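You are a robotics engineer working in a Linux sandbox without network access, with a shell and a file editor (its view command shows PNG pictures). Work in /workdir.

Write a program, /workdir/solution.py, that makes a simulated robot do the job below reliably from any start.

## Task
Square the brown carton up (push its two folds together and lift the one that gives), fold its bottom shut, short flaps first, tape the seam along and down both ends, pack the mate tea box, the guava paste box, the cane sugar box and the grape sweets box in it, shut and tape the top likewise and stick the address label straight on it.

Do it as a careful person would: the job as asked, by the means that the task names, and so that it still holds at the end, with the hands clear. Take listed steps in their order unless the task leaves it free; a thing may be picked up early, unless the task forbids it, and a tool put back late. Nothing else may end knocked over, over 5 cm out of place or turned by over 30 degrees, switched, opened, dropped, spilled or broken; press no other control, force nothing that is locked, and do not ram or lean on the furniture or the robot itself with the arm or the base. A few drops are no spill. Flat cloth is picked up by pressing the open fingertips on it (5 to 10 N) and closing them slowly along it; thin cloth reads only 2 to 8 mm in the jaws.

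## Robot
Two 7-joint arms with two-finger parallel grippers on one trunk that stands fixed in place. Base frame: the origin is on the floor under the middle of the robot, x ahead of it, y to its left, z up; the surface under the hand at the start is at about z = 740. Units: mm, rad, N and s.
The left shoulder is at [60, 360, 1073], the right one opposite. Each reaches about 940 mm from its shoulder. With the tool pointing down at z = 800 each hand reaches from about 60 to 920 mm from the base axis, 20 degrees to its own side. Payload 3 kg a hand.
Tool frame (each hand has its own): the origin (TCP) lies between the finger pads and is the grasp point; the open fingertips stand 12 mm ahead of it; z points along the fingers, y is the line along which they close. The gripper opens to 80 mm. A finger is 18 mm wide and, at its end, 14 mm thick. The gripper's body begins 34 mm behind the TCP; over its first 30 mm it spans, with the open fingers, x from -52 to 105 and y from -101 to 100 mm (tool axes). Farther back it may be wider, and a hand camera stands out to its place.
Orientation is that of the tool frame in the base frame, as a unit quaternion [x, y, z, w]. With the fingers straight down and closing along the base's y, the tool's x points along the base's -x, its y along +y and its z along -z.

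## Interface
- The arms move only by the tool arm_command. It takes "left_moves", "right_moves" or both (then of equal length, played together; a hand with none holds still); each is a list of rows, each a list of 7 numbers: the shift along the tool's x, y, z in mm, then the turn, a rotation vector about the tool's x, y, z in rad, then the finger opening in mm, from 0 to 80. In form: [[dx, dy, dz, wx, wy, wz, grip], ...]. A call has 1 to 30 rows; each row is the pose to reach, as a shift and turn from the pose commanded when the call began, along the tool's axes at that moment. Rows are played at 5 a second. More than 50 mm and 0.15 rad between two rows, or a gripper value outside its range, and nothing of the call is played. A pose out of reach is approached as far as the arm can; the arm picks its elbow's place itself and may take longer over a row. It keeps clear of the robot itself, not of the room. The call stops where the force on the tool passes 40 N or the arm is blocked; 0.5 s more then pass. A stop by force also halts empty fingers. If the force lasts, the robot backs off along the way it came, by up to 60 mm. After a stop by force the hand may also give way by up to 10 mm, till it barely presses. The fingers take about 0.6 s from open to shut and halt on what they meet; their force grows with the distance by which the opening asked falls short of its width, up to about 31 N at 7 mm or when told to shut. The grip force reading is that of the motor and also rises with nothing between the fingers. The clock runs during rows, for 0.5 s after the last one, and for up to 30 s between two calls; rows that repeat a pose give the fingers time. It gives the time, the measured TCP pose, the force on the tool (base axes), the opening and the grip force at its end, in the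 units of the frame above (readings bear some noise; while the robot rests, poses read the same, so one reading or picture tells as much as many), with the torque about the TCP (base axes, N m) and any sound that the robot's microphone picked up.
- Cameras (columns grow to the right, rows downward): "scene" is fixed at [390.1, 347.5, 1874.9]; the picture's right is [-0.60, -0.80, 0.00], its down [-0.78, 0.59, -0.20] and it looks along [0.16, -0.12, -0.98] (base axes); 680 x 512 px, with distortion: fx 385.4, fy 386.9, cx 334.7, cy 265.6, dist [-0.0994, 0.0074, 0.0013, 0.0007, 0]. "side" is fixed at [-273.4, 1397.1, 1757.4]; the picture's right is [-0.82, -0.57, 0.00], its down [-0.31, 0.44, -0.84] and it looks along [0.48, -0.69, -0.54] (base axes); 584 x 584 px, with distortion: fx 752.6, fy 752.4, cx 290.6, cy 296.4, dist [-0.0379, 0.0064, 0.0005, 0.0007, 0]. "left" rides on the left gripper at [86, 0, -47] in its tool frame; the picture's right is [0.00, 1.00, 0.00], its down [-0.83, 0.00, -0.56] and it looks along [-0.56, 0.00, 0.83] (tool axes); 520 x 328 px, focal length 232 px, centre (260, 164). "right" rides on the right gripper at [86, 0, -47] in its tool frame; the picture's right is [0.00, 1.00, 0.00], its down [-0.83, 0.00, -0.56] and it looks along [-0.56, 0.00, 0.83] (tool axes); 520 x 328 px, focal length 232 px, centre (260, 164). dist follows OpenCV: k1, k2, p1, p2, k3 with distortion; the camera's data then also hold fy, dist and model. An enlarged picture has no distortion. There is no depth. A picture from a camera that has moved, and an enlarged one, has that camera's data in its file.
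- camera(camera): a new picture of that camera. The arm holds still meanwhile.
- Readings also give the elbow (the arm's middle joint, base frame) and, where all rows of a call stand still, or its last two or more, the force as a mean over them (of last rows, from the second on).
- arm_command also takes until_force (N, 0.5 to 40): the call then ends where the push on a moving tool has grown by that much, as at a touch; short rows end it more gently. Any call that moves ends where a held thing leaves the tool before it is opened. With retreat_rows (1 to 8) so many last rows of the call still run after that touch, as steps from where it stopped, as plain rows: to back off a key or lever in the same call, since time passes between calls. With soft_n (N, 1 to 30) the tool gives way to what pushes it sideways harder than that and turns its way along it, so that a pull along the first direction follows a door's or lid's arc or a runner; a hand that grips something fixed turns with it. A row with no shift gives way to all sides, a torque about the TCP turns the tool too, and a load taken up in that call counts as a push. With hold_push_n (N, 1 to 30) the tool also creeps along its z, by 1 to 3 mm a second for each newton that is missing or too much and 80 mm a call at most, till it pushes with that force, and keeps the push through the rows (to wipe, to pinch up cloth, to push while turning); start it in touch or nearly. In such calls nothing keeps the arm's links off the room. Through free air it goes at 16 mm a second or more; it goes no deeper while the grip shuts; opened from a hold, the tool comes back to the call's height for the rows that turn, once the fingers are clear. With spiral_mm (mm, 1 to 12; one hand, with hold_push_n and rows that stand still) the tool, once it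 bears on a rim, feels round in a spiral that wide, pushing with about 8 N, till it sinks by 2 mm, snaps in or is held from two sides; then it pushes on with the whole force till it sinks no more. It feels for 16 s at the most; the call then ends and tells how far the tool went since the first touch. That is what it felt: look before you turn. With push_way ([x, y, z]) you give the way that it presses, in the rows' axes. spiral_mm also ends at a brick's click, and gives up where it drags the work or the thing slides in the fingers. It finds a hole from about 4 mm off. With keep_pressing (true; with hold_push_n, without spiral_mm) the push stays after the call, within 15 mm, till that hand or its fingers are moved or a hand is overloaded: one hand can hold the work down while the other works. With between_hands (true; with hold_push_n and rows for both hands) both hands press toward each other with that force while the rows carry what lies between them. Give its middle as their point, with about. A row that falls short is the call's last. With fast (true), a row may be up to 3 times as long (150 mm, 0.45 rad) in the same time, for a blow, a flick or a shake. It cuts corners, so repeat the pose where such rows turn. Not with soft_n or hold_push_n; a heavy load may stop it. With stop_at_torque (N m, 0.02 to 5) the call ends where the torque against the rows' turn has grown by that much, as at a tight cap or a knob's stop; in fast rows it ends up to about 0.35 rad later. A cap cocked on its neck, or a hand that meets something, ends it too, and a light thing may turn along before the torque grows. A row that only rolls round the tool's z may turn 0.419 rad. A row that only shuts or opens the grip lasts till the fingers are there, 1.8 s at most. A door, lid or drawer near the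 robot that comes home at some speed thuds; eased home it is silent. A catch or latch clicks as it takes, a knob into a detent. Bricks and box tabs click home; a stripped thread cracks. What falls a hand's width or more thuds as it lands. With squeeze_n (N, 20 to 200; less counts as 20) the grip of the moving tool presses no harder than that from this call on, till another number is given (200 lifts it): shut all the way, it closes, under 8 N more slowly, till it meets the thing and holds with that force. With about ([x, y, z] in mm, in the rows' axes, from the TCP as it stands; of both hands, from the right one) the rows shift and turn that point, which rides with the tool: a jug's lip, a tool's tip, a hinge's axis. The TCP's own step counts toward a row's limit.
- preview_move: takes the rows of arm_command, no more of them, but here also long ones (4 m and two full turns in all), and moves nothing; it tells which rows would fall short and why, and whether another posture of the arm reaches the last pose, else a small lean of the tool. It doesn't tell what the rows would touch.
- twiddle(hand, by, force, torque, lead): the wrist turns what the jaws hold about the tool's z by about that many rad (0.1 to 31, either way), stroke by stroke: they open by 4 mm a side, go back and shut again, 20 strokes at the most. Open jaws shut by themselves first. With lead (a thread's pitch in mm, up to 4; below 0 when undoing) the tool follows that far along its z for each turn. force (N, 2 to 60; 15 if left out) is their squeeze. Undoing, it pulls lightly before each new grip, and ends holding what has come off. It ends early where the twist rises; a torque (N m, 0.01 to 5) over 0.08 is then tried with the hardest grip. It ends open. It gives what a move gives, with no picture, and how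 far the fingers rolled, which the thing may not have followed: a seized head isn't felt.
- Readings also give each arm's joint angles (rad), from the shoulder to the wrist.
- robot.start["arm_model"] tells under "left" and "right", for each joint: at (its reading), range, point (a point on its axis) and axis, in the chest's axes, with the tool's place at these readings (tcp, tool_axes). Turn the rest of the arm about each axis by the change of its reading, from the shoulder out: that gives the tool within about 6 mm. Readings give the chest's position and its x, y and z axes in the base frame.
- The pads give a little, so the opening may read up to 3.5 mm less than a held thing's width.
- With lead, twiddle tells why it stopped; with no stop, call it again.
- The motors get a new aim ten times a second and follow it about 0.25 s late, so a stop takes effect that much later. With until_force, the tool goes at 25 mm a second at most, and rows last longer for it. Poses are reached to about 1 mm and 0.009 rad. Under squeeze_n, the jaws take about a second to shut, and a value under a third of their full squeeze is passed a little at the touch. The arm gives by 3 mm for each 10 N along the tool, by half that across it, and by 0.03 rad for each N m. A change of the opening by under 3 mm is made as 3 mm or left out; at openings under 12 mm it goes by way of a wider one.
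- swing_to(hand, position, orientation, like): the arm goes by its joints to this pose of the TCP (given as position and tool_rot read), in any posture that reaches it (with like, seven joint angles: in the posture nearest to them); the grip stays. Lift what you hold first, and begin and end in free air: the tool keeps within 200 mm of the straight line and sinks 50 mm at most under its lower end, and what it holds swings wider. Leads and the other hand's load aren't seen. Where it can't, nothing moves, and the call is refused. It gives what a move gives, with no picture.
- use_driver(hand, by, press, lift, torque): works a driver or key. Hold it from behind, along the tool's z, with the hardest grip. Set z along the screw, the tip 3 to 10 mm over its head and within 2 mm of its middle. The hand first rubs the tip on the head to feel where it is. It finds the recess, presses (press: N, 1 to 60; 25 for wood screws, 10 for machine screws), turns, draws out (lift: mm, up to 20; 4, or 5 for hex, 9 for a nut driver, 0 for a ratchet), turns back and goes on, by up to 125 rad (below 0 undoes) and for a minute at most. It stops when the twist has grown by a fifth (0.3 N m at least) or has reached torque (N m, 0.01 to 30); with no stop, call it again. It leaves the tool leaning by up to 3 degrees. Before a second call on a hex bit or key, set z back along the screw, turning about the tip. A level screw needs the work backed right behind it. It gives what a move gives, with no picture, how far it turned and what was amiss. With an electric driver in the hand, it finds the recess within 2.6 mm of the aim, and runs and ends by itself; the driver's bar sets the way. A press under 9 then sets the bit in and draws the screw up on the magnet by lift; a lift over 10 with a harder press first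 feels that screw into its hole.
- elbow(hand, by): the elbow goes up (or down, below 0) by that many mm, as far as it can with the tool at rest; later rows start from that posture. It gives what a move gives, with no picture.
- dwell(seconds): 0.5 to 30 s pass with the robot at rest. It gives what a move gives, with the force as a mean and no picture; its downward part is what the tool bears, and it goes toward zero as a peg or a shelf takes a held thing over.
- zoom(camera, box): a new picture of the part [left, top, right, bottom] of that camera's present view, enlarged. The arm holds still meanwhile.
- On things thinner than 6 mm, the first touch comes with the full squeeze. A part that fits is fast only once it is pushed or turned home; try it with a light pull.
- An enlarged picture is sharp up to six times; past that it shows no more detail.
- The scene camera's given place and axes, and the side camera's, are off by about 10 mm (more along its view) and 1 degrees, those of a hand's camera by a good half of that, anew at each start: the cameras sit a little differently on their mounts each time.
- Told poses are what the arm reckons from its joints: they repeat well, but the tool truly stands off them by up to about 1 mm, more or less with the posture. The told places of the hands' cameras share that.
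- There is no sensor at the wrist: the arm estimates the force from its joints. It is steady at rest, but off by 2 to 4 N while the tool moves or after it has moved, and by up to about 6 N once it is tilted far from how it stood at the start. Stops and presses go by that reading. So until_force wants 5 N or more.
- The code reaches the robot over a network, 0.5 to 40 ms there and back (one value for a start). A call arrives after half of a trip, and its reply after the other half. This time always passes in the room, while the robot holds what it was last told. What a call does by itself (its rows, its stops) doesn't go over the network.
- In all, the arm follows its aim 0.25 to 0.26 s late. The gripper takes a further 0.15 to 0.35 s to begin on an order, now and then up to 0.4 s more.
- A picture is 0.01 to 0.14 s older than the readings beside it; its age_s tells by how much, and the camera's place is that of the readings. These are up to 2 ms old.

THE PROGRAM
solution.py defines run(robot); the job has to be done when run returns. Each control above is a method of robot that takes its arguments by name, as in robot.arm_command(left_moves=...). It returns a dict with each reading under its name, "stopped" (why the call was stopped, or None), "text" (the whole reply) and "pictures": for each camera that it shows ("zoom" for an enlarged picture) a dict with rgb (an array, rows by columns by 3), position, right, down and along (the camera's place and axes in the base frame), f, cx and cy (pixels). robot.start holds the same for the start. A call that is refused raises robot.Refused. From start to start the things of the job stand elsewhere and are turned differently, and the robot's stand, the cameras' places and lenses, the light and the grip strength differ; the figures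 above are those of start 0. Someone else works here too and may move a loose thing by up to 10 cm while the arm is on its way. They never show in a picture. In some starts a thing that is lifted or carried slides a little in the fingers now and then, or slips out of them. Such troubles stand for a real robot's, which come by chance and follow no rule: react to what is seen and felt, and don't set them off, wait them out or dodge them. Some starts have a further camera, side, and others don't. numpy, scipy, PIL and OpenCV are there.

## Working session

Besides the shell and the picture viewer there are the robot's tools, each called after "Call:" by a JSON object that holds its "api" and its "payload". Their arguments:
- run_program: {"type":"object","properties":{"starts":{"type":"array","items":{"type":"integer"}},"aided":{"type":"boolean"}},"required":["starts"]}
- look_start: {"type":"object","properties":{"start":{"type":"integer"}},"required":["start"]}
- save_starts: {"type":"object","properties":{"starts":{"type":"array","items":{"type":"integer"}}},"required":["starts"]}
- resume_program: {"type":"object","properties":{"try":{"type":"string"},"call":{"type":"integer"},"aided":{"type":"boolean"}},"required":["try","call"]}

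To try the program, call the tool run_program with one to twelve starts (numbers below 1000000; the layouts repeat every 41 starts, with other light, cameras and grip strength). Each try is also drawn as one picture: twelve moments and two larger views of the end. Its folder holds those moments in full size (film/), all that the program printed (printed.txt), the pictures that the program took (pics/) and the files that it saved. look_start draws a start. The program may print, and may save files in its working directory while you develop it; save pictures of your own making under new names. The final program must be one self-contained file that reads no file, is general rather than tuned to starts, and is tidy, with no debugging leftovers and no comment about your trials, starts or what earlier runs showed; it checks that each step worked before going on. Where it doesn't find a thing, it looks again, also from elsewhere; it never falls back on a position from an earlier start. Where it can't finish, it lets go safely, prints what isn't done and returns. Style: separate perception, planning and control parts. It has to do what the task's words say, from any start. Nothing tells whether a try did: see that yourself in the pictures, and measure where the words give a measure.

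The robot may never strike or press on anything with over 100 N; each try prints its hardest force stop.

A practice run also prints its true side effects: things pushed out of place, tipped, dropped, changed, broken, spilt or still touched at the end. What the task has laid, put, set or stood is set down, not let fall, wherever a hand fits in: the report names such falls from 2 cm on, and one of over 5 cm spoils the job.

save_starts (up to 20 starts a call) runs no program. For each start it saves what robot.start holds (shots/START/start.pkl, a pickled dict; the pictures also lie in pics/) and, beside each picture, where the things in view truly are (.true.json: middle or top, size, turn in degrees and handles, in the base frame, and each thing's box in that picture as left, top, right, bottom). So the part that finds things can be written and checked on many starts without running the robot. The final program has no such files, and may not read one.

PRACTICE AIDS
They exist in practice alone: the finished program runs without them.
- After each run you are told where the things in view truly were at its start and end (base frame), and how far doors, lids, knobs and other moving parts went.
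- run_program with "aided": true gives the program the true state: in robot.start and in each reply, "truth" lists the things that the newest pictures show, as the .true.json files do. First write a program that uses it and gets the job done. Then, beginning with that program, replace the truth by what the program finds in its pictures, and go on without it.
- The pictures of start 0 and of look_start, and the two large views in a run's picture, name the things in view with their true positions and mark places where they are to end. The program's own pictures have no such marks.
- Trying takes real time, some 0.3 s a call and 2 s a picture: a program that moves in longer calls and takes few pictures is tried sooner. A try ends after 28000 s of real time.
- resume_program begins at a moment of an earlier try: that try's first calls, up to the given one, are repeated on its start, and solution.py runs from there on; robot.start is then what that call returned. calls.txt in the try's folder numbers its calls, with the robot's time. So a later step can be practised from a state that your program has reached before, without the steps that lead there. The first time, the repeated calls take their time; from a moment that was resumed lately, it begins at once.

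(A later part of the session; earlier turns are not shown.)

```bash
cd /workdir; cat src/60_job.py
```

```text
# ======================================================================== the job

def expect(condition, otherwise):
    if not condition:
        raise Setback(otherwise)


def together(stages):
    """Turn a list of poses for both hands into a path for each hand."""
    return {hand: [stage[hand] for stage in stages] for hand in stages[0]}


def both(opening):
    return dict.fromkeys(HANDS, opening)


@contextmanager
def on_setback(undo, *arguments):
    """Undo a piece of work that fails, before the failure is passed on."""
    try:
        yield
    except Setback:
        with suppress(Setback):
            undo(*arguments)
        raise


class Lookout:
    """Takes the hands' cameras to where they see things, and keeps what is known about them."""

    FINDERS = {**{name: partial(find_box, name=name) for name in BOXES}, 'gun': find_gun, 'label': find_label}

    def __init__(self, arms, mover, room):
        self.arms, self.mover, self.room = arms, mover, room
        self.lenses = {hand: Lens() for hand in HANDS}
        self.carton = None
        self.views = []          # those in which the carton was last found
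        self.doubts = {}

    def look(self, *hands):
        return [View(*self.arms.picture(hand), self.arms.width(hand), self.lenses[hand]) for hand in hands]

    def look_from(self, poses):
        self.mover.travel({hand: [pose] for hand, pose in poses.items()}, dict.fromkeys(poses, 80))
        return self.look(*poses)

    def seek(self, what, finder, place, hands=HANDS):
        """Look at a place until a finder finds its thing, from other sides if need be; returns it and the views."""
        views = []
        for dx, dy, dz in ((0, 0, 0), (60, -90, 30), (-60, 90, 60)):
            x, y = np.clip(place[0] + dx, 520, 720), np.clip(place[1] + dy, -420, 420)
            views += self.look_from({hand: watching(hand, x, y, self.mover.height + dz) for hand in hands})
            found = finder(views)
            if found is not None:
                return found, views
        raise Setback(f'the {what} is not to be seen')

    def survey(self):
        self.mover.rise(*HANDS)
        views = []
        for poses in zip(*map(survey_poses, HANDS)):
            self.arms.move(dict(zip(HANDS, poses)), 240, 41, both(80), settle=1)
            views += self.look(*HANDS)
        for lens in self.lenses.values():
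            learn_colour_cast([view for view in views if view.lens is lens])
        expect(learn_mounts(views, list(self.lenses.values())) > 60, 'the views share too little to check the cameras')
        self.carton = find_flat_carton(views) or self.seek('carton', find_flat_carton, (620, 0))[0]
        for name, finder in self.FINDERS.items():
            pose = finder(views)
            side = 1 if name in BOXES else -1
            self.room.things[name] = self.seek(name, finder, (640, 250 * side))[0] if pose is None else pose
        self.room.top, self.room.relief = map_table(views, self.room.shapes() + self.carton.shape(), Room.CELL)

    def see_carton(self, *guesses, hands=HANDS):
        """Find the carton in one of some states; by default in the one in which it was last seen."""
        guesses = guesses or (self.carton,)
        self.mover.height = max(Mover.CRUISE, *(outline(guess.shape(), 2)[:, 2].max() + 165 for guess in guesses))
        finder = lambda views: find_carton(views, *guesses)
        self.carton, self.views = self.seek('carton', finder, guesses[0].frame[:2, 3], hands)
        return self.carton

    def see_thing(self, name, hand):
        """Find a loose thing; one that lies far from where it was is looked at again from there."""
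        for _ in range(2):
            last = self.room.things[name]
            place = outline(placed(last, own_shape(name)), 2).mean(0)[:2] - (20, 90 * SIDE[hand])
            self.room.things[name], _ = self.seek(name, self.FINDERS[name], place, [hand])
            if apart(last, self.room.things[name])[0] < 50:
                break
        return self.room.things[name]

    def see_inside(self):
        x, y = self.carton.frame[:2, 3]
        return self.look_from({'left': peering_pose(self.carton, self.mover.height),
                               'right': watching('right', x, y - 170, self.mover.height)})[:1]

    def confirm_carton(self, *hands, tolerance=7):
        carton, found = fit_carton(self.look(*hands), self.carton, (8, 5, 3))
        self._confirm('carton', self.carton.frame, carton.frame, found, tolerance)

    def confirm_thing(self, name, hand, colour, shape):
        expected = self.room.things[name]
        pose, found = locate(self.look(hand), colour, shape, expected[2, 3], place_of(expected), (20, 14, 8, 5, 3, 3))
        self._confirm(name, expected, pose, found, 7)

    def _confirm(self, name, expected, seen, found, tolerance):
        """Object to a thing that a last close look misses, unless a second search has found it there again."""
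        doubted = self.doubts.pop(name, None)
        if found.support > 0.4 and apart(seen, expected)[0] < tolerance:
            return
        if doubted is None or apart(doubted, expected)[0] > 4:
            self.doubts[name] = expected
            raise Setback(f'the {name} seems to have been moved')


class Job:
    """The steps of the job. Each can be tried again after a setback, and checks what it has done."""

    def __init__(self, robot):
        self.arms, self.room = Arms(robot), Room()
        self.mover = Mover(self.arms, self.room)
        self.eyes = Lookout(self.arms, self.mover, self.room)
        self.spot = None                 # where the carton stands for the work
        self.outcomes = []               # the states in which the present step may leave the carton
        self.gun_home = None             # while the gun is out: where it belongs
        self.gun_pitch = None            # and how steeply it was lifted
        self.box_home = None             # while a box is in the hand: its name and where it was grasped
        self.lifted = set()              # the boxes that have been in the hand
        self.first_end = -1              # the end of the carton at which the first box lies
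        self.stack = TABLE + BOARD       # the height of what lies in the carton's middle
        self.label_side = None           # while the label is in the hand: the side of that hand's camera

    @property
    def carton(self):
        return self.eyes.carton

    def steps(self):
        def closing(end):
            return [(f'shutting the {end}', self.shut), (f'taping the {end}', self.tape),
                    ('putting the tape gun back', self.tidy_gun)]

        return [('finding the things', self.survey), ('squaring the carton', self.square),
                ('standing the carton on its top', self.stand_up), *closing('bottom'),
                ('laying the carton down', self.tip_over), ('standing the carton on its bottom', self.stand_up),
                ('opening the top', self.spread),
                *[(f'packing the {name}', partial(self.pack, name)) for name in BOXES],
                *closing('top'), ('sticking the label on', self.label)]

    def attempt(self, name, step):
        """Try a step till it works; returns whether it has."""
        self.outcomes = []
        for tries in range(5):
            try:
                if tries:
                    self.take_stock()
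                step()
                return True
            except Setback as setback:
                print(f'{name}: {setback}')
                self.stand_back()
        return False

    def stand_back(self):
        for hand in HANDS:
            with suppress(Setback):
                self.arms.work({hand: raised(self.arms.aim[hand], 40)})
                self.mover.rise(hand)

    def empty_hands(self):
        self.put_gun_back()
        self.put_box_back()

    def take_stock(self):
        self.empty_hands()
        if self.carton is not None:
            self.eyes.see_carton(self.carton, *self.outcomes, hands=['left'] if self.label_side else HANDS)

    def survey(self):
        self.eyes.survey()
        self.spot = plan_spot(self.room)

    # ---- the carton

    def square(self):
        if self.carton.skew > -25:
            return
        plan = plan_squaring(self.eyes.see_carton(), self.room)
        if plan.clearance(self.room) < 0 and self.carton.skew == FLAT:
            self.drag(plan_drag(self.carton, self.room))
            plan = plan_squaring(self.carton, self.room)
        self.mover.travel({hand: plan.path(hand) for hand in HANDS}, both(plan.OPENING))
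        self.eyes.confirm_carton(*HANDS)
        self.outcomes = [plan.result(skew) for skew in (-10, -30, -50, -70)]
        with on_setback(self.mover.part):
            self.push_folds(plan)
        expect(self.eyes.see_carton(*self.outcomes, self.carton).skew > -25, 'the carton has not stayed open')

    def push_folds(self, plan):
        arms = self.arms
        arms.move(plan.hover(0), speed=40, settle=1)
        rest = arms.force(plan.leading) - arms.force(plan.trailing)

        def correction(wanted):
            line = unit(arms.aim[plan.leading][:3, 3] - arms.aim[plan.trailing][:3, 3])
            return 0.45 * (wanted - (arms.force(plan.leading) - arms.force(plan.trailing) - rest) @ line / 2)

        press = 0.0
        while self.carton.skew == FLAT and correction(31) > 0.7:
            press += min(correction(31), 5.5)
            expect(press < 24, 'the fingers have missed the folds')
            arms.work(plan.poses(*plan.beginning, press), speed=20, settle=1)
        for *stage, push in plan.stages:
            press += np.clip(correction(push), -6, 2) if push else 0
            arms.work(plan.poses(*stage, press), settle=1)
        arms.wait(5)
        arms.work(together([plan.poses(*stage, press) for stage in plan.RETURN] + plan.leaving(press)))

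    def drag(self, shift):
        """Slide the flat carton under the fingertips of one hand."""
        arms, hand = self.arms, 'left' if self.carton.frame[1, 3] > 0 else 'right'
        over = fingertips(pointing_down(90 * SIDE[hand]), (*self.carton.frame[:2, 3], TABLE + 16))
        self.mover.travel({hand: [raised(over, 40), shifted(over, shift)]}, {hand: 80})
        self.eyes.confirm_carton(hand)
        arms.move({hand: over})
        arms.work({hand: at_height(over, TABLE + TIP + 2 * BOARD - 3.5)}, speed=15, settle=1)
        arms.work({hand: shifted(arms.aim[hand], shift)})
        arms.work({hand: raised(arms.aim[hand], 30)})
        self.eyes.see_carton(self.carton.moved(*shift))

    def stands_at_spot(self):
        distance, angle = apart(self.carton.ground, planar(*self.spot))
        return self.carton.standing and distance < 30 and angle < 8

    def stand_up(self):
        if self.stands_at_spot():
            return
        arms = self.arms
        plan = plan_stand_up(self.carton, self.spot, self.room, self.mover.models)
        hand, ready = plan.hand, backed(plan.grasp, 55)

        def let_go():
            arms.grip({hand: 30}, settle=2)
            arms.work({hand: backed(arms.aim[hand], 50)}, speed=80)

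        self.mover.park(HANDS[hand == 'left'])
        self.mover.travel({hand: [ready, plan.grasp] + plan.path}, {hand: 50})
        self.eyes.confirm_carton(*HANDS, tolerance=12)
        self.outcomes = [plan.goal]
        with on_setback(let_go):
            arms.move({hand: plan.grasp}, speed=50, settle=1)
            arms.grip({hand: 0}, squeeze_n=200)
            with on_setback(lambda: arms.width(hand) > 1 and self.mover.retreat(hand, [plan.grasp] + plan.path)):
                arms.work({hand: plan.path[:-1]}, speed=90, spin=25)
                arms.work({hand: plan.path[-1]}, speed=25, settle=1)
        let_go()
        self.eyes.see_carton(*self.outcomes, self.carton)
        expect(self.stands_at_spot(), 'the carton is not standing in its place')

    def shut(self):
        self.fold_short_flaps()
        self.fold_long_flaps()

    def fold_short_flaps(self):
        arms, carton = self.arms, self.carton
        first = min(*carton.flaps[2:], 0)
        folding = [short_flap_poses(carton, angle) for angle in (first, *range(15, 151, 15))]
        ready = short_flap_poses(carton, first, 25)
        self.mover.travel(together([ready] + folding[::3]), both(0))
        self.eyes.confirm_carton(*HANDS)
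        self.outcomes = [replace(carton, skew=0.0, flaps=(*carton.flaps[:2], 88, 88))]
        arms.move(short_flap_poses(carton, first, 4), speed=60)
        arms.work(together(folding), speed=32)
        arms.wait(10)
        arms.work(together(folding[:5:-1] + [short_flap_poses(carton, 78, 25)]), speed=45)
        self.eyes.see_carton(*self.outcomes)

    def fold_long_flaps(self):
        arms, carton = self.arms, self.carton
        first = min(*carton.flaps[:2], 0) - 1
        angles = [first, *(angle for angle in (-40, -25, -10) if angle > first), 10, 20, 30, 50, 70, 88]
        folding = [long_flap_poses(carton, angle) for angle in angles]
        self.mover.travel(together([long_flap_poses(carton, first, 10)] + folding[::2]), both(80))
        self.eyes.confirm_carton(*HANDS)
        self.outcomes = [replace(carton, flaps=(angle, angle, 90, 90)) for angle in (first / 2, 0)]
        expect(not arms.move(together(folding), until_force=20, speed=35), 'the long flaps jam on the short ones')
        arms.wait(4)
        arms.work(together([long_flap_poses(carton, 60, 4), long_flap_poses(carton, 30, 8)]), speed=60)
        self.eyes.see_carton(replace(carton, flaps=(50, 50, 90, 90)))

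    def hold_carton(self, along, lean):
        """Press both long flaps down with the left hand."""
        poses = [holding_pose(self.carton, along, lean, height) for height in (62, 4, -3)]
        self.mover.travel({'left': poses}, {'left': HOLDING_OPENING})
        self.arms.work({'left': poses[1]})
        self.arms.work({'left': poses[2]}, speed=15, settle=1)

    def release_carton(self):
        self.arms.work({'left': raised(self.arms.aim['left'], 70)}, speed=60)
        self.mover.park('left')

    def tip_over(self):
        if not self.carton.standing:
            return
        arms, plan = self.arms, Tipping(self.carton)
        frames, start = plan.frames(), self.carton.frame
        path = [plan.hands(pose, -6) for pose in frames]
        leaving = [plan.hands(frames[-1], gap) for gap in (8, 40)]
        self.mover.travel(together([plan.hands(start, 50)] + path[::3] + leaving[1:]), both(plan.OPENING))
        self.eyes.confirm_carton(*HANDS)
        self.outcomes = [plan.goal]
        with on_setback(self.mover.part):
            arms.move(plan.hands(start, 6), speed=80)
            arms.work(plan.hands(start, -6), speed=15, settle=1)
            arms.work(together(path[:-1]), speed=70, spin=25)
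            arms.work(path[-1], speed=20, settle=1)
            arms.work(together(leaving), speed=50)
        expect(not self.eyes.see_carton(plan.goal, self.carton).standing, 'the carton is still upside down')

    def spread(self):
        arms, carton = self.arms, self.carton
        bending = [spreading_poses(carton, angle) for angle in (0, 20, 40, 60, 80, 92)]
        ready = spreading_poses(carton, 0, 10)
        above = {hand: raised(pose, 50) for hand, pose in ready.items()}
        self.mover.travel(together([above] + bending[::2]), both(80))
        self.eyes.confirm_carton(*HANDS)
        self.outcomes = [replace(carton, flaps=(angle, angle, 0, 0)) for angle in (-52, -26)]
        arms.move(ready, speed=50)
        arms.work(together(bending))
        arms.wait(8)
        arms.work(together(bending[:1:-1] + [spreading_poses(carton, 30)]), speed=60)
        expect(max(self.eyes.see_carton(*self.outcomes).flaps[:2]) < -35, 'the flaps do not stay open')

    # ---- the tape

    def tape(self):
        if is_taped(self.eyes.views, self.carton):
            return
        self.hold_carton(60, 25)
        self.eyes.see_carton(replace(self.carton, flaps=SHUT), hands=['right'])
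        with on_setback(self.withdraw_gun):
            self.take_gun()
            self.lay_tape()
        self.put_gun_back()
        self.eyes.see_carton()
        expect(is_taped(self.eyes.views, self.carton), 'the tape does not run along the seam and down both ends')

    def tidy_gun(self):
        """Fetch a gun that has slipped from the hand back to its place."""
        if self.gun_home is not None:
            self.take_gun()
            self.put_gun_back()
            self.eyes.see_carton()

    def take_gun(self):
        arms, gun = self.arms, self.eyes.see_thing('gun', 'right')
        grasp = gun_grasp(gun, self.room, self.carton.shape())
        self.mover.travel({'right': [backed(grasp, 45), grasp] + lifting_path(gun)}, {'right': 50})
        self.eyes.confirm_thing('gun', 'right', 'red', gun_red_shape())
        expect(not arms.move({'right': grasp}, settle=1, until_force=15), 'the fingers do not get round the handle')
        arms.grip({'right': 0}, squeeze_n=200)
        self.gun_home = gun if self.gun_home is None else self.gun_home
        self.gun_pitch = self.gun_angle('pitch', partial(lifting_path, gun))
        arms.work({'right': lifting_path(gun, self.gun_pitch)}, speed=50, spin=15, settle=1)
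        expect(arms.holds('right', GUN_HANDLE_WIDTH), 'the tape gun is not in the hand')

    def gun_angle(self, kind, path_for):
        """The most suitable angle of the gun for which there is room and reach."""
        angles = gun_angles(kind, self.arms.strength('right'))
        for angle in angles[:-1]:
            points = hand_points(path_for(angle)[1:], GUN_HANDLE_WIDTH)
            if (min(self.room.clearance(points, ['gun']), points[:, 2].min() - TABLE) > 5
                    and self.arms.can_follow({'right': path_for(angle)})):
                return angle
        return angles[-1]

    def put_gun_back(self):
        arms = self.arms
        if self.gun_home is None or not arms.holds('right', GUN_HANDLE_WIDTH):
            return
        grasp = gun_grasp(self.gun_home, self.room, self.carton.shape())
        path = lifting_path(self.gun_home, self.gun_pitch, 5)[::-1]
        self.mover.bring('right', 'gun', inverse(GUN_GRIP), [raised(path[0], 40)] + path + [grasp], self.carton.shape())
        arms.work({'right': path}, speed=50, spin=15)
        arms.move({'right': raised(grasp, -1)}, speed=20, spin=10, until_force=12)
        arms.grip({'right': 50}, settle=2)
        self.room.things['gun'], self.gun_home = self.gun_home, None
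        arms.work({'right': backed(arms.aim['right'], 50)}, speed=80)

    def withdraw_gun(self):
        self.release_carton()
        if self.arms.holds('right', GUN_HANDLE_WIDTH):
            tool = self.arms.aim['right']
            outward = unit((carry(tool @ inverse(GUN_GRIP), GUN_ROLLER) - self.carton.frame[:3, 3]) * (0, 1, 1))
            self.arms.work({'right': [shifted(tool, 20 * outward), shifted(tool, 20 * outward + 60 * Z)]})

    def lay_tape(self):
        """One strip: up the right end, along the seam and down the left end."""
        arms, carton, end = self.arms, self.carton, HALF_LONG
        lift = sag = 0.0

        def poses(*stations):
            return [raised(taping_pose(carton, *station), lift) @ frame(turn(Y, -sag)) for station in stations]

        def roll(*stations, speed=30):
            arms.work({'right': poses(*stations)}, speed=speed, spin=30, settle=1)

        def catches(slant, depth):
            arms.sounds.clear()
            roll((-end - 20, -45, slant), speed=50)
            roll((-end - 2 + depth, -45, slant), speed=15)
            roll((-end - 1 + depth, -35, slant), (-end + 1 + depth, -9, slant))
            roll((-end - 13, -7, slant))
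            return any('rip' in sound for sound in arms.sounds)

        self.mover.height = carton.crease + 275
        self.mover.bring('right', 'gun', inverse(GUN_GRIP), taping_course(carton), carton.shape())
        sag = gun_sag(*self.eyes.look('right'), arms.pose('right'))
        expect(abs(sag) < 8, 'the tape gun has turned in the fingers')
        slant = self.gun_angle('right end', lambda s: poses((-end - 20, -45, s), (-end, -45, s), (-end, -7, s)))
        expect(catches(slant, 0) or catches(slant, 5), 'the tape does not catch on the carton')
        roll((-end - 12, 11, slant / 2 + 9), (-end - 4, 17, 15), (-end + 8, 17, 5))
        free = arms.force('right')[2]
        roll((-end + 8, 8, 0), speed=15)
        lift = np.clip((arms.force('right')[2] - free - 16) / 3, -6, 8)
        roll((-end + 70, 8, 5))
        self.release_carton()
        roll((5, 8, -5), (55, 8, -10), (end - 9, 8, -20), speed=35)
        roll((end - 6, 11, -45), (end - 4, 14, -60), (end + 10, 14, -68), (end + 16, 6, -75))
        lift = 0.0
        slant = self.gun_angle('left end', lambda s: poses((end + 17, -14, s), (end + 18, -48, s)))
        roll((end + 17, -14, slant))
        self.hold_carton(0, 0)
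        roll((end + 2, -14, slant), speed=15)
        roll((end + 2, -48, slant))
        roll((end + 18, -48, slant + 3))
        self.release_carton()
        roll((end + 30, -30, -60), (end + 30, 60, -50), (0, 70, -20), speed=80)

    # ---- the boxes

    def pack(self, name):
        """The first box goes to one end of the carton, the others are stacked in its middle."""
        first = name == next(iter(BOXES))
        if not (name in self.lifted and shows_inside(self.eyes.see_inside(), name, self.carton)):
            self.put_in(name, self.take_box(name), first)
        for _ in range(3):
            self.eyes.see_carton()
            views = self.eyes.see_inside()
            expect(shows_inside(views, name, self.carton), f'the {name} is not in the carton')
            box = find_box_inside(views, name, self.carton, {TABLE + BOARD, self.stack})
            if box is None or not self.rearrange(name, inverse(self.carton.ground) @ box, first):
                break
        del self.room.things[name]
        if not first and (box is None or abs((inverse(self.carton.ground) @ box)[1, 3]) < 45):
            self.stack += BOXES[name][1][2]

    def roll_for(self, first):
        """A box on the carton's floor is put down by a hand that is rolled toward the first box's end, or from it."""
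        return self.first_end * (25 if first else -7 if self.stack < TABLE + 10 else 0)

    def take_box(self, name):
        arms, size = self.arms, BOXES[name][1]
        self.eyes.see_thing(name, 'left')
        path = plan_box_pick(name, self.room, self.carton, self.mover.models['left'])
        grasp = path[1]
        self.mover.travel({'left': path}, {'left': 80}, self.carton.shape())
        self.eyes.confirm_thing(name, 'left', 'other', [block(size)])
        expect(not arms.move({'left': grasp}, settle=1, until_force=15), f'the fingers do not get round the {name}')
        arms.grip({'left': 0}, settle=5, squeeze_n=20)
        with on_setback(arms.grip, {'left': 80}):
            expect(arms.holds('left', size[1]), f'the fingers have missed the {name}')
        self.lifted.add(name)
        self.box_home = name, grasp
        arms.work({'left': raised(grasp, 45)}, speed=60)
        expect(arms.holds('left', size[1]), f'the {name} has not come up with the hand')
        return grasp

    def put_in(self, name, grasp, first):
        arms, size = self.arms, BOXES[name][1]
        in_hand = box_in_hand(self.room.things[name], grasp)
        path = packing_path(self.carton, name, in_hand, self.roll_for(first), self.stack)
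        self.mover.bring('left', name, in_hand, path, self.carton.shape())
        with on_setback(self.mover.retreat, 'left', path):
            arms.move({'left': path[1]})
            self.reach_down(path)
            top = carry(arms.pose('left') @ in_hand, corners(size))[:, 2].max()
            expect(top < self.carton.crease - 5, f'the {name} does not go down into the carton')
            expect(arms.holds('left', size[1]), f'the {name} has left the hand')
        arms.grip({'left': size[1] + 6})
        arms.work({'left': raised(arms.aim['left'], 40)})
        arms.resume_aim('left')
        if first:
            self.nudge(self.first_end)
        self.leave_carton()

    def put_box_back(self):
        name, grasp = self.box_home or (None, None)
        if name and self.arms.holds('left', BOXES[name][1][1]):
            self.mover.travel({'left': [raised(grasp, 25)]})
            self.arms.move({'left': raised(grasp, -1)}, until_force=8)
            self.arms.grip({'left': 80})

    def reach_down(self, path):
        """Go down into the carton till something is touched; returns whether that was before the last stretch."""
        early = self.arms.move({'left': path[2:4]}, speed=25, spin=18, until_force=8)
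        if not early:
            self.arms.move({'left': path[4]}, speed=10, until_force=6)
        return early

    def leave_carton(self):
        self.arms.work({'left': inside_pose(self.carton, 0, max(self.carton.crease, self.arms.aim['left'][2, 3]))})

    def nudge(self, end):
        """Slide a box on the carton's floor from beside the middle to the end."""
        arms, path = self.arms, nudging_path(self.carton, end)
        arms.work({'left': path[0]}, spin=25)
        arms.work({'left': path[1]}, opening={'left': 0}, settle=4)
        if not arms.move({'left': path[2:]}, speed=15, spin=15, until_force=10):
            for opening in (25, 45, 60, 70, 40):
                arms.grip({'left': opening}, settle=0)

    def rearrange(self, name, box, first):
        """Slide a box, given in the carton's frame, to where the short flaps pass it; False if it can stay."""
        arms, size, y = self.arms, BOXES[name][1], box[1, 3]
        reach = np.abs(carry(box, corners(size))[:, 1])
        alone = self.stack < TABLE + 10 and (first or y * self.first_end < 0)
        if first and abs(y) > 28:
            self.first_end = int(np.sign(y))
        if reach.min() > 42 or not first and reach.max() < 39 or abs(y) > 45 and not alone:
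            return False
        path = reaching_path(self.carton, np.clip(y, -20, 20), box[2, 3] + size[2] / 2 - 5)
        self.mover.travel({'left': path}, {'left': 72}, self.carton.shape())
        arms.move({'left': path[1]})
        if alone and abs(y) > 28:
            self.nudge(int(np.sign(y)))
        elif not self.reach_down(path):
            arms.work({'left': inside_pose(self.carton, self.roll_for(first), path[-1][2, 3])}, speed=15, spin=10)
            arms.grip({'left': size[1] + 2 + 8 * first})
            arms.grip({'left': size[1] + 10}, settle=0)
            arms.work({'left': raised(arms.aim['left'], 40)})
            if first:
                self.nudge(self.first_end)
        self.leave_carton()
        return True

    # ---- the label

    def label(self):
        if find_label_on(self.eyes.views, self.carton) is None:
            if self.label_side is None:
                self.peel_label()
            self.lay_label()
        self.press_label()
        askew = abs(wrap(yaw_of(self.see_label()) - yaw_of(self.carton.ground), 90))
        if askew > 8:
            print(f'The label is stuck on {askew:.0f} degrees askew.')

    def see_label(self):
        self.eyes.see_carton()
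        label = find_label_on(self.eyes.views, self.carton)
        expect(label is not None, 'the label is not on the carton')
        return label

    def peel_label(self):
        arms, label = self.arms, self.eyes.see_thing('label', 'right')
        side = max((1, -1), key=lambda side: self.mover.models['right'].best_track(
            peeling_path(label, side) + laying_path(self.carton, side), self.room)[0])
        path = peeling_path(label, side)
        self.mover.park('left')
        self.mover.travel({'right': path + laying_path(self.carton, side)}, {'right': LABEL_OPENING})
        self.eyes.confirm_thing('label', 'right', 'white', [block(LABEL)])
        with on_setback(self.mover.retreat, 'right', path[:4]):
            arms.move({'right': path[1]})
            arms.work({'right': path[2:4]}, speed=25, settle=1)
        arms.grip({'right': 0}, settle=4)
        self.label_side = side
        arms.work({'right': path[4:]}, speed=35)

    def lay_label(self):
        arms, path = self.arms, laying_path(self.carton, self.label_side)
        self.mover.travel({'right': path})
        self.hold_carton(90, 38)
        with on_setback(self.mover.retreat, 'right', path[:3]):
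            arms.move({'right': path[1:3]}, speed=100, settle=5)
        self.label_side = None
        with suppress(Setback):
            arms.work({'right': path[3:]}, speed=25, settle=1)
        arms.grip({'right': 20})
        arms.work({'right': shifted(arms.aim['right'], self.carton.ground[:3, :3] @ (0, -45, 0))}, speed=25)
        arms.work({'right': raised(arms.aim['right'], 50)}, speed=60)
        self.release_carton()

    def press_label(self):
        label = self.see_label()
        presses = [fingertips(turn(Z, yaw_of(self.carton.ground)) @ pointing_down(-90), point)
                   for point in carry(label, grid((-38, 0, 38), [0], [0]))]
        self.mover.park('left')
        self.mover.travel({'right': [raised(presses[0], 30)]}, {'right': 20})
        for press in presses:
            self.arms.work({'right': [raised(press, 15), raised(press, -3), raised(press, 15)]}, speed=25)


def run(robot):
    job = Job(robot)
    steps = job.steps()
    for index, (name, step) in enumerate(steps):
        if not job.attempt(name, step):
            with suppress(Setback):
                job.empty_hands()
                job.stand_back()
            print('Not done:', ', '.join(name for name, _ in steps[index:]))
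            return
    with suppress(Setback):
        job.mover.park(*HANDS)
    print('Done.')
```

```bash
cd /workdir; cat src/50_control.py src/52_mover.py; cat dev/lg.sh
```

```text
# ======================================================================== control

class Arms:
    """Moves the two arms and keeps track of what they were told and what they report."""

    ROWS_PER_SECOND = 5
    ROWS_PER_CALL = 30

    def __init__(self, robot):
        self.robot = robot
        self.readings = robot.start
        self.sounds = []
        self.aim = {hand: self.pose(hand) for hand in HANDS}
        self.opening = {hand: float(np.clip(self.width(hand), 0, 80)) for hand in HANDS}

    def call(self, control, **arguments):
        reply = getattr(self.robot, control)(**arguments)
        if 'left_position' in reply:
            self.readings = reply
        self.sounds += [line for line in reply['text'].splitlines() if line.startswith('heard')]
        return reply

    def pose(self, hand):
        rotation = Rotation.from_quat(self.readings[hand + '_tool_rot']).as_matrix()
        return frame(rotation, self.readings[hand + '_position'])

    def force(self, hand):
        return np.array(self.readings[hand + '_contact_force'])

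    def width(self, hand):
        return self.readings[hand + '_grip_width']

    def strength(self, hand):
        return self.readings[hand + '_grip_force']

    def holds(self, hand, width):
        """Whether the fingers are shut on something about that wide."""
        return self.opening[hand] == 0 and abs(self.width(hand) + 1.5 - width) < 6

    def joints(self, hand):
        return np.array(self.readings[hand + '_joint angles'])

    def picture(self, hand):
        """A picture from a hand's camera, with the pose of that hand."""
        return self.call('camera', camera=hand)['pictures'][hand], self.pose(hand)

    def wait(self, seconds):
        self.call('dwell', seconds=seconds)

    def move(self, paths, speed=150.0, spin=35.0, opening=None, settle=0, knocks=0, **options):
        """Play poses through together; `paths` maps hands to a pose or to equally long lists.

        Returns whether a touch that was asked for has ended the move. After so many `knocks` the move
        goes on at half its speed; any other stop is a setback, and so is a hand that falls short.
        """
        self.opening.update(opening or {})
        rows = self._rows(paths, speed, spin, settle)
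        count = len(next(iter(rows.values())))
        for part in np.array_split(np.arange(count), -(-count // self.ROWS_PER_CALL)):
            moves = {hand + '_moves': self._moves(hand, [poses[i] for i in part]) for hand, poses in rows.items()}
            reply = self.call('arm_command', **moves, **options)
            stopped = reply['stopped'] or ''
            short = [hand for hand, poses in rows.items() if self._fell_short(hand, poses[part[-1]], reply)]
            for hand, poses in rows.items():
                self.aim[hand] = self.pose(hand) if stopped or hand in short else poses[part[-1]]
            if stopped and 'until_force' in options and 'left the tool' not in stopped:
                return True
            if knocks and 'passed its limit' in stopped:
                row = re.search(r'row (\d+)', stopped)
                rest = {hand: poses[part[int(row[1]) - 1 if row else -1]:] for hand, poses in rows.items()}
                return self.move(rest, speed / 2, spin / 2, knocks=knocks - 1, **options)
            if stopped or short:
                raise Setback(stopped or f'the {short[0]} hand fell short of its aim')
        return False

    def work(self, paths, speed=40.0, **options):
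        """Move in touch with the carton, where an edge that slips past a finger may give a knock."""
        return self.move(paths, speed, knocks=2, **options)

    def grip(self, openings, settle=3, **options):
        """Move the fingers alone."""
        self.work({hand: self.aim[hand] for hand in openings}, opening=openings, settle=settle, **options)

    def resume_aim(self, *hands):
        """A stop shifts the commanded pose by an untold amount; in free air the measured pose gives it back."""
        for hand in hands:
            distance, angle = apart(self.aim[hand], self.pose(hand))
            if distance > 1.8 or angle > 0.8:
                self.aim[hand] = self.pose(hand)

    def can_follow(self, paths):
        """Whether the arms, from their present postures, reach all poses of their paths."""
        for hand, path in paths.items():
            text = self.call('preview_move', **{hand + '_moves': self._moves(hand, path)})['text']
            if 'fall short' in text and 'other arm' not in text:
                return False
        return True

    def swing(self, hand, pose, posture):
        """Go to a pose by the joints, through free air; False if there is no way."""
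        try:
            reply = self.call('swing_to', hand=hand, position=pose[:3, 3].tolist(), like=posture.tolist(),
                              orientation=Rotation.from_matrix(pose[:3, :3]).as_quat().tolist())
        except self.robot.Refused:
            return False
        self.aim[hand] = self.pose(hand) if reply['stopped'] else pose
        if reply['stopped']:
            raise Setback(reply['stopped'])
        return True

    def _rows(self, paths, speed, spin, settle):
        paths = {hand: [path] if isinstance(path, np.ndarray) else list(path) for hand, path in paths.items()}
        per_row = vec(min(speed, 240), min(spin, 41)) / self.ROWS_PER_SECOND
        rows = {hand: [] for hand in paths}
        last = dict(self.aim)
        for goals in zip(*paths.values()):
            goals = dict(zip(paths, goals))
            count = max(1, int(np.ceil(max(np.max(apart(last[hand], goals[hand]) / per_row) for hand in goals))))
            for hand, goal in goals.items():
                rows[hand] += [blend(last[hand], goal, share) for share in np.linspace(0, 1, count + 1)[1:]]
            last = goals
        return {hand: poses + poses[-1:] * settle for hand, poses in rows.items()}

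    def _moves(self, hand, poses):
        """The rows for some poses; their rotation vectors grow on past a half turn instead of flipping."""
        rows, turned = [], np.zeros(3)
        for pose in poses:
            step = inverse(self.aim[hand]) @ pose
            short = rotation_vector(step[:3, :3])
            long = short * (1 - 2 * np.pi / max(np.linalg.norm(short), 1e-9))
            turned = min(short, long, key=lambda way: np.linalg.norm(way - turned)) if short.any() else short
            rows.append([*step[:3, 3].tolist(), *turned.tolist(), float(self.opening[hand])])
        return rows

    def _fell_short(self, hand, goal, reply):
        distance, angle = apart(self.pose(hand), goal)
        if 'out of reach' in reply['text']:
            return distance > 5 or angle > 2
        return distance > 18 or angle > 8


class Mover:
    """Takes the hands from one piece of work to the next, high over the table."""

    CRUISE = 1130.0

    def __init__(self, arms, room):
        self.arms, self.room = arms, room
        start = arms.robot.start
        chest = frame(np.transpose(start['chest axes']), start['chest position'])
        self.models = {hand: Arm(start['arm_model'][hand], chest, SIDE[hand]) for hand in HANDS}
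        self.height = self.CRUISE

    def go(self, paths, opening=None):
        """Move through free air: briskly, but gently with the tape gun, which sags in the fingers if jerked."""
        arms = self.arms
        if any(arms.holds(hand, GUN_HANDLE_WIDTH) for hand in paths):
            arms.move(paths, 90, 28, settle=1)
        elif opening or any(max(apart(arms.aim[hand], pose)) > 1 for hand in paths for pose in paths[hand]):
            arms.move(paths, 240, 41, opening, settle=1)

    def aloft(self, hand, pose, joints):
        """The way up to cruising height and the posture there; it bends toward the shoulder if the arm runs out."""
        model = self.models[hand]
        rise = max(self.height + 60 * abs(pose[2, 1]) - pose[2, 3], 0)
        inward = unit((model.points[0] - pose[:3, 3]) * (1, 1, 0))
        for straight, drawn in itertools.product((0.5, 0.3, 0.15), range(0, 240, 30)):
            way = [raised(pose, straight * rise), shifted(pose, rise * Z + drawn * inward)]
            track = model.follow([pose] + way, joints)
            if (track is not None and track[:, 3].min() > min(0.6, joints[3] - 0.2)
                    and track[-1, 3] > min(0.75, joints[3] - 0.05)):
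                return way, track[-1]
        return [raised(pose, 50), raised(pose, 100)], joints

    def rise(self, *hands):
        self.go({hand: self.aloft(hand, self.arms.aim[hand], self.arms.joints(hand))[0] for hand in hands})
        self.arms.resume_aim(*hands)

    def travel(self, paths, opening=None, more=()):
        """Bring hands to the first poses of their paths, in postures that can follow those paths."""
        self.rise(*paths)
        highs, descents = {}, {}
        for hand, path in paths.items():
            model = self.models[hand]
            comfort, track = model.best_track(path, self.room, more)
            if track is None:
                raise Setback(f"the work is out of the {hand} arm's reach")
            (via, high), posture = self.aloft(hand, path[0], track[0])
            if not self.leads_to(hand, [high], [via] + path, comfort - 0.15, more):
                self.swing(hand, high, posture)
            highs[hand], descents[hand] = [high], [via, path[0]]
        self.go(highs, opening)
        self.go(descents)

    def leads_to(self, hand, way, path, comfort, more):
        """Whether an arm, as it stands, can go a way and then follow a path with that much comfort."""
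        model = self.models[hand]
        across = model.follow([self.arms.aim[hand]] + way, self.arms.joints(hand))
        return (model.comfort(across, self.room) > min(0.2, comfort)
                and model.comfort(model.follow(way[-1:] + path, across[-1]), self.room, more) > comfort
                and self.arms.can_follow({hand: way + path}))

    def bring(self, hand, name, in_hand, path, more):
        """Carry a thing to the first pose of a path, no higher than need be."""
        model, start = self.models[hand], self.arms.aim[hand]
        points = np.vstack([carry(in_hand, outline(own_shape(name))), hand_points([np.eye(4)], 50)])
        comfort, track = model.best_track(path, self.room, more)
        for rise in range(0, 330, 30) if track is not None else ():
            height = min(start[2, 3], path[0][2, 3]) + rise
            way = model.arc([raised(pose, max(height - pose[2, 3], 0)) for pose in (start, path[0])],
                            [self.arms.joints(hand), track[0]])
            if way:
                swept = np.vstack([carry(pose, points) for pose in densified(way, 20, 8)])
                if (self.room.clearance(swept, [name], more) > 15 and swept[:, 2].min() > TABLE + 3
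                        and self.leads_to(hand, way, path, min(comfort - 0.15, 0.1), more)):
                    return self.go({hand: way + path[:1]})
        return self.travel({hand: path}, more=more)

    def retreat(self, hand, path):
        """Go back to the start of a path from wherever on it the hand is."""
        nearest = np.argmin([sum(apart(self.arms.aim[hand], pose)) for pose in path])
        self.arms.work({hand: path[nearest::-1]})

    def part(self):
        """Draw the hands apart."""
        aim = self.arms.aim
        line = 35 * unit((aim['left'] - aim['right'])[:3, 3] * (1, 1, 0))
        self.arms.work({hand: shifted(aim[hand], SIDE[hand] * line) for hand in HANDS})

    def swing(self, hand, pose, posture):
        """Change an arm's posture; the other hand makes way if it is free and there is no way past it."""
        other = HANDS[hand == 'left']
        if self.arms.swing(hand, pose, posture):
            return
        aside = self.arms.aim[other]
        if aside[2, 3] > self.CRUISE - 10 and SIDE[other] * aside[1, 3] < 450:
            self.arms.move({other: frame(aside[:3, :3], (520, 500 * SIDE[other], aside[2, 3]))}, speed=240)
        if not self.arms.swing(hand, pose, posture):
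            raise Setback(f'the {hand} arm finds no way to its work')

    def park(self, *hands):
        self.travel({hand: [frame(pointing_down(90 * SIDE[hand]), (440, 570 * SIDE[hand], self.height))]
                     for hand in hands})


#!/bin/bash
# lg.sh run [from-step [to-step]] : the dev log, without camera lines
d=/workdir/runs/$1; [ -d $d ] || d=$(ls -d /workdir/runs/$1* | head -1); awk -v a=${2:-0} -v b=${3:-${2:-99}} '/^== /{k=$2} k>=a&&k<=b' $d/log.txt | grep -v ' cam ' | sed 's/  */ /g; s/\[ /[/g; s/ \]/]/g' | { [ -n "$Q" ] && cat || sed 's/ q\[[^]]*\]//g'; } | cut -c1-${W:-230}
```

```bash
cd /workdir; for r in runs/063_*; do echo "== $r"; grep -n "take_box" $r/log.txt | grep -v travel | cut -c1-170 | awk 'NR<=40' | grep -E "grip|crack" ; done
```

```text
== runs/063_start10
233:#229 371s take_box/grip L[634 247 775] F[ 2.2 -1.8  1. ] w55 | C[652  -2 802] y-92 t90 w90 bb=90 bt=-55 fb=90 ft=-54 lb=91 rb=91 
293:#284 448s take_box/grip L[505 221 770] F[ 0.5 -1.8  0.4] w52 | C[651  -3 802] y-93 t90 w90 bb=90 bt=-55 fb=90 ft=-53 lb=90 rb=90 
326:#313 489s take_box/grip L[768 203 767] F[ 2.5 -2.2 -0.7] w51 | C[651  -2 802] y-92 t90 w90 bb=90 bt=-55 fb=90 ft=-53 lb=90 rb=90 
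360:#343 532s take_box/grip L[815 348 769] F[-1.  -2.2  1.3] w48 | C[651  -2 802] y-92 t90 w90 bb=90 bt=-55 fb=90 ft=-53 lb=90 rb=90 
== runs/063_start13
236:#227 374s take_box/grip L[479 246 775] F[-0.3  0.  -0.2] w55 | C[655  -5 802] y-92 t90 w91 bb=90 bt=-54 fb=90 ft=-54 lb=90 rb=90 
279:#265 435s take_box/grip L[491 344 771] F[-1.   1.7  0.6] w52 | C[653 -13 802] y-92 t90 w91 bb=90 bt=-54 fb=90 ft=-53 lb=90 rb=90 
319:#302 501s take_box/grip L[491 348 771] F[ 0.7 -0.2  0.3] w52 | C[653 -13 802] y-92 t90 w91 bb=90 bt=-54 fb=90 ft=-53 lb=90 rb=90 
396:#373 610s take_box/grip L[700 233 767] F[-2.   0.7  0.3] w51 | C[655 -16 802] y-93 t90 w91 bb=90 bt=-54 fb=90 ft=-53 lb=90 rb=90 
429:#402 656s take_box/grip L[597 222 769] F[-0.6  0.8  0.7] w48 | C[655 -16 802] y-93 t90 w91 bb=90 bt=-54 fb=90 ft=-53 lb=90 rb=90 
== runs/063_start2
298:#294 437s take_box/grip L[522 285 775] F[ 0.2 -1.3  3.2] w55 | C[656  13 802] y-90 t90 w90 bb=90 bt=-55 fb=90 ft=-54 lb=91 rb=91 
338:#331 494s take_box/grip L[469 385 770] F[-1.2 -0.5  2.2] w52 | C[654   7 802] y-90 t90 w90 bb=90 bt=-55 fb=90 ft=-54 lb=91 rb=90 
== runs/063_start26
233:#227 373s take_box/grip L[613 358 775] F[-1.   0.1 -0.4] w55 | C[730  66 802] y-85 t90 w91 bb=90 bt=-54 fb=90 ft=-53 lb=91 rb=92 
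275:#265 442s take_box/grip L[654 450 771] F[-1.8 -0.6  0.8] w52 | C[728  61 802] y-85 t90 w91 bb=90 bt=-54 fb=90 ft=-53 lb=90 rb=90 
352:#336 553s take_box/grip L[764 339 767] F[-0.8  0.6  0. ] w51 | C[731  58 802] y-86 t90 w91 bb=90 bt=-54 fb=90 ft=-53 lb=90 rb=90 
386:#366 605s take_box/grip L[857 489 769] F[-0.8  1.1  0.6] w48 | C[731  58 802] y-86 t90 w91 bb=90 bt=-54 fb=90 ft=-53 lb=90 rb=90 
== runs/063_start27
269:#266 418s take_box/grip L[516 320 775] F[ 1.9 -0.6  0.2] w55 | C[625  66 802] y-86 t90 w90 bb=90 bt=-54 fb=90 ft=-54 lb=92 rb=92 
310:#303 476s take_box/grip L[557 509 771] F[ 1.6 -0.9  1.6] w52 | C[622  65 802] y-85 t90 w90 bb=90 bt=-54 fb=90 ft=-53 lb=90 rb=90 
345:#333 526s take_box/grip L[639 334 767] F[ 0.9 -2.3  0. ] w52 | C[622  66 802] y-85 t90 w90 bb=90 bt=-54 fb=90 ft=-53 lb=90 rb=90 
380:#362 572s take_box/grip L[780 534 770] F[ 0.6 -0.7  0.9] w47 | C[622  66 802] y-85 t90 w90 bb=90 bt=-54 fb=90 ft=-53 lb=90 rb=90 
== runs/063_start36
247:#241 379s take_box/grip L[473 324 775] F[ 0.  -0.2  1.1] w55 | C[654  64 802] y-85 t90 w90 bb=90 bt=-54 fb=90 ft=-55 lb=90 rb=90 
288:#278 440s take_box/grip L[462 437 772] F[ 0.3  0.5 -1.8] w52 | C[651  64 802] y-85 t90 w90 bb=90 bt=-54 fb=90 ft=-54 lb=90 rb=90 
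357:#341 530s take_box/grip L[590 360 767] F[-0.9  2.2 -1.4] w51 | C[651  63 802] y-85 t90 w90 bb=90 bt=-54 fb=90 ft=-54 lb=90 rb=90 
390:#370 570s take_box/grip L[810 336 769] F[1.2 0.1 1.8] w48 | C[651  63 802] y-85 t90 w90 bb=90 bt=-54 fb=90 ft=-54 lb=90 rb=90 
== runs/063_start6
232:#227 366s take_box/grip L[633 298 775] F[ 0.2 -0.6  1.8] w55 | C[714  16 802] y-90 t90 w89 bb=90 bt=-54 fb=90 ft=-54 lb=90 rb=90 
274:#264 427s take_box/grip L[632 382 771] F[-0.3  2.   0.2] w52 | C[712  10 802] y-90 t90 w89 bb=90 bt=-54 fb=90 ft=-54 lb=90 rb=90 
327:#310 509s take_box/grip L[902 254 765] F[0.7 2.5 7.4] w56 | C[712  10 802] y-90 t90 w89 bb=90 bt=-54 fb=90 ft=-54 lb=90 rb=90 
387:#361 581s take_box/grip L[782 325 770] F[-0.5  2.7  0.7] w45 | C[712  10 802] y-90 t90 w89 bb=90 bt=-54 fb=90 ft=-54 lb=90 rb=90  heard: crack
== runs/063_start7
266:#265 419s take_box/grip L[548 170 775] F[-0.3  0.4 -0.4] w55 | C[651 -90 802] y-101 t90 w88 bb=90 bt=-54 fb=90 ft=-53 lb=92 rb=91 
308:#304 481s take_box/grip L[543 278 772] F[ 0.5  0.4 -0.4] w52 | C[649 -91 802] y-101 t90 w88 bb=90 bt=-54 fb=90 ft=-53 lb=91 rb=90 
341:#334 528s take_box/grip L[730 162 766] F[-1.5  0.7  0.6] w51 | C[649 -91 802] y-101 t90 w88 bb=90 bt=-54 fb=90 ft=-53 lb=90 rb=90 
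367:#359 558s take_box/grip L[732 163 767] F[-0.6  0.6  0.4] w51 | C[649 -91 802] y-101 t90 w88 bb=90 bt=-54 fb=90 ft=-53 lb=90 rb=90 
401:#389 606s take_box/grip L[683 278 770] F[ 0.  -0.3  0.7] w45 | C[649 -91 802] y-101 t90 w88 bb=90 bt=-54 fb=90 ft=-53 lb=90 rb=90  heard: crack
428:#412 641s take_box/grip L[684 279 770] F[-2.9  0.6  5.5] w44 | C[649 -91 802] y-101 t90 w88 bb=90 bt=-54 fb=90 ft=-53 lb=90 rb=90 
```

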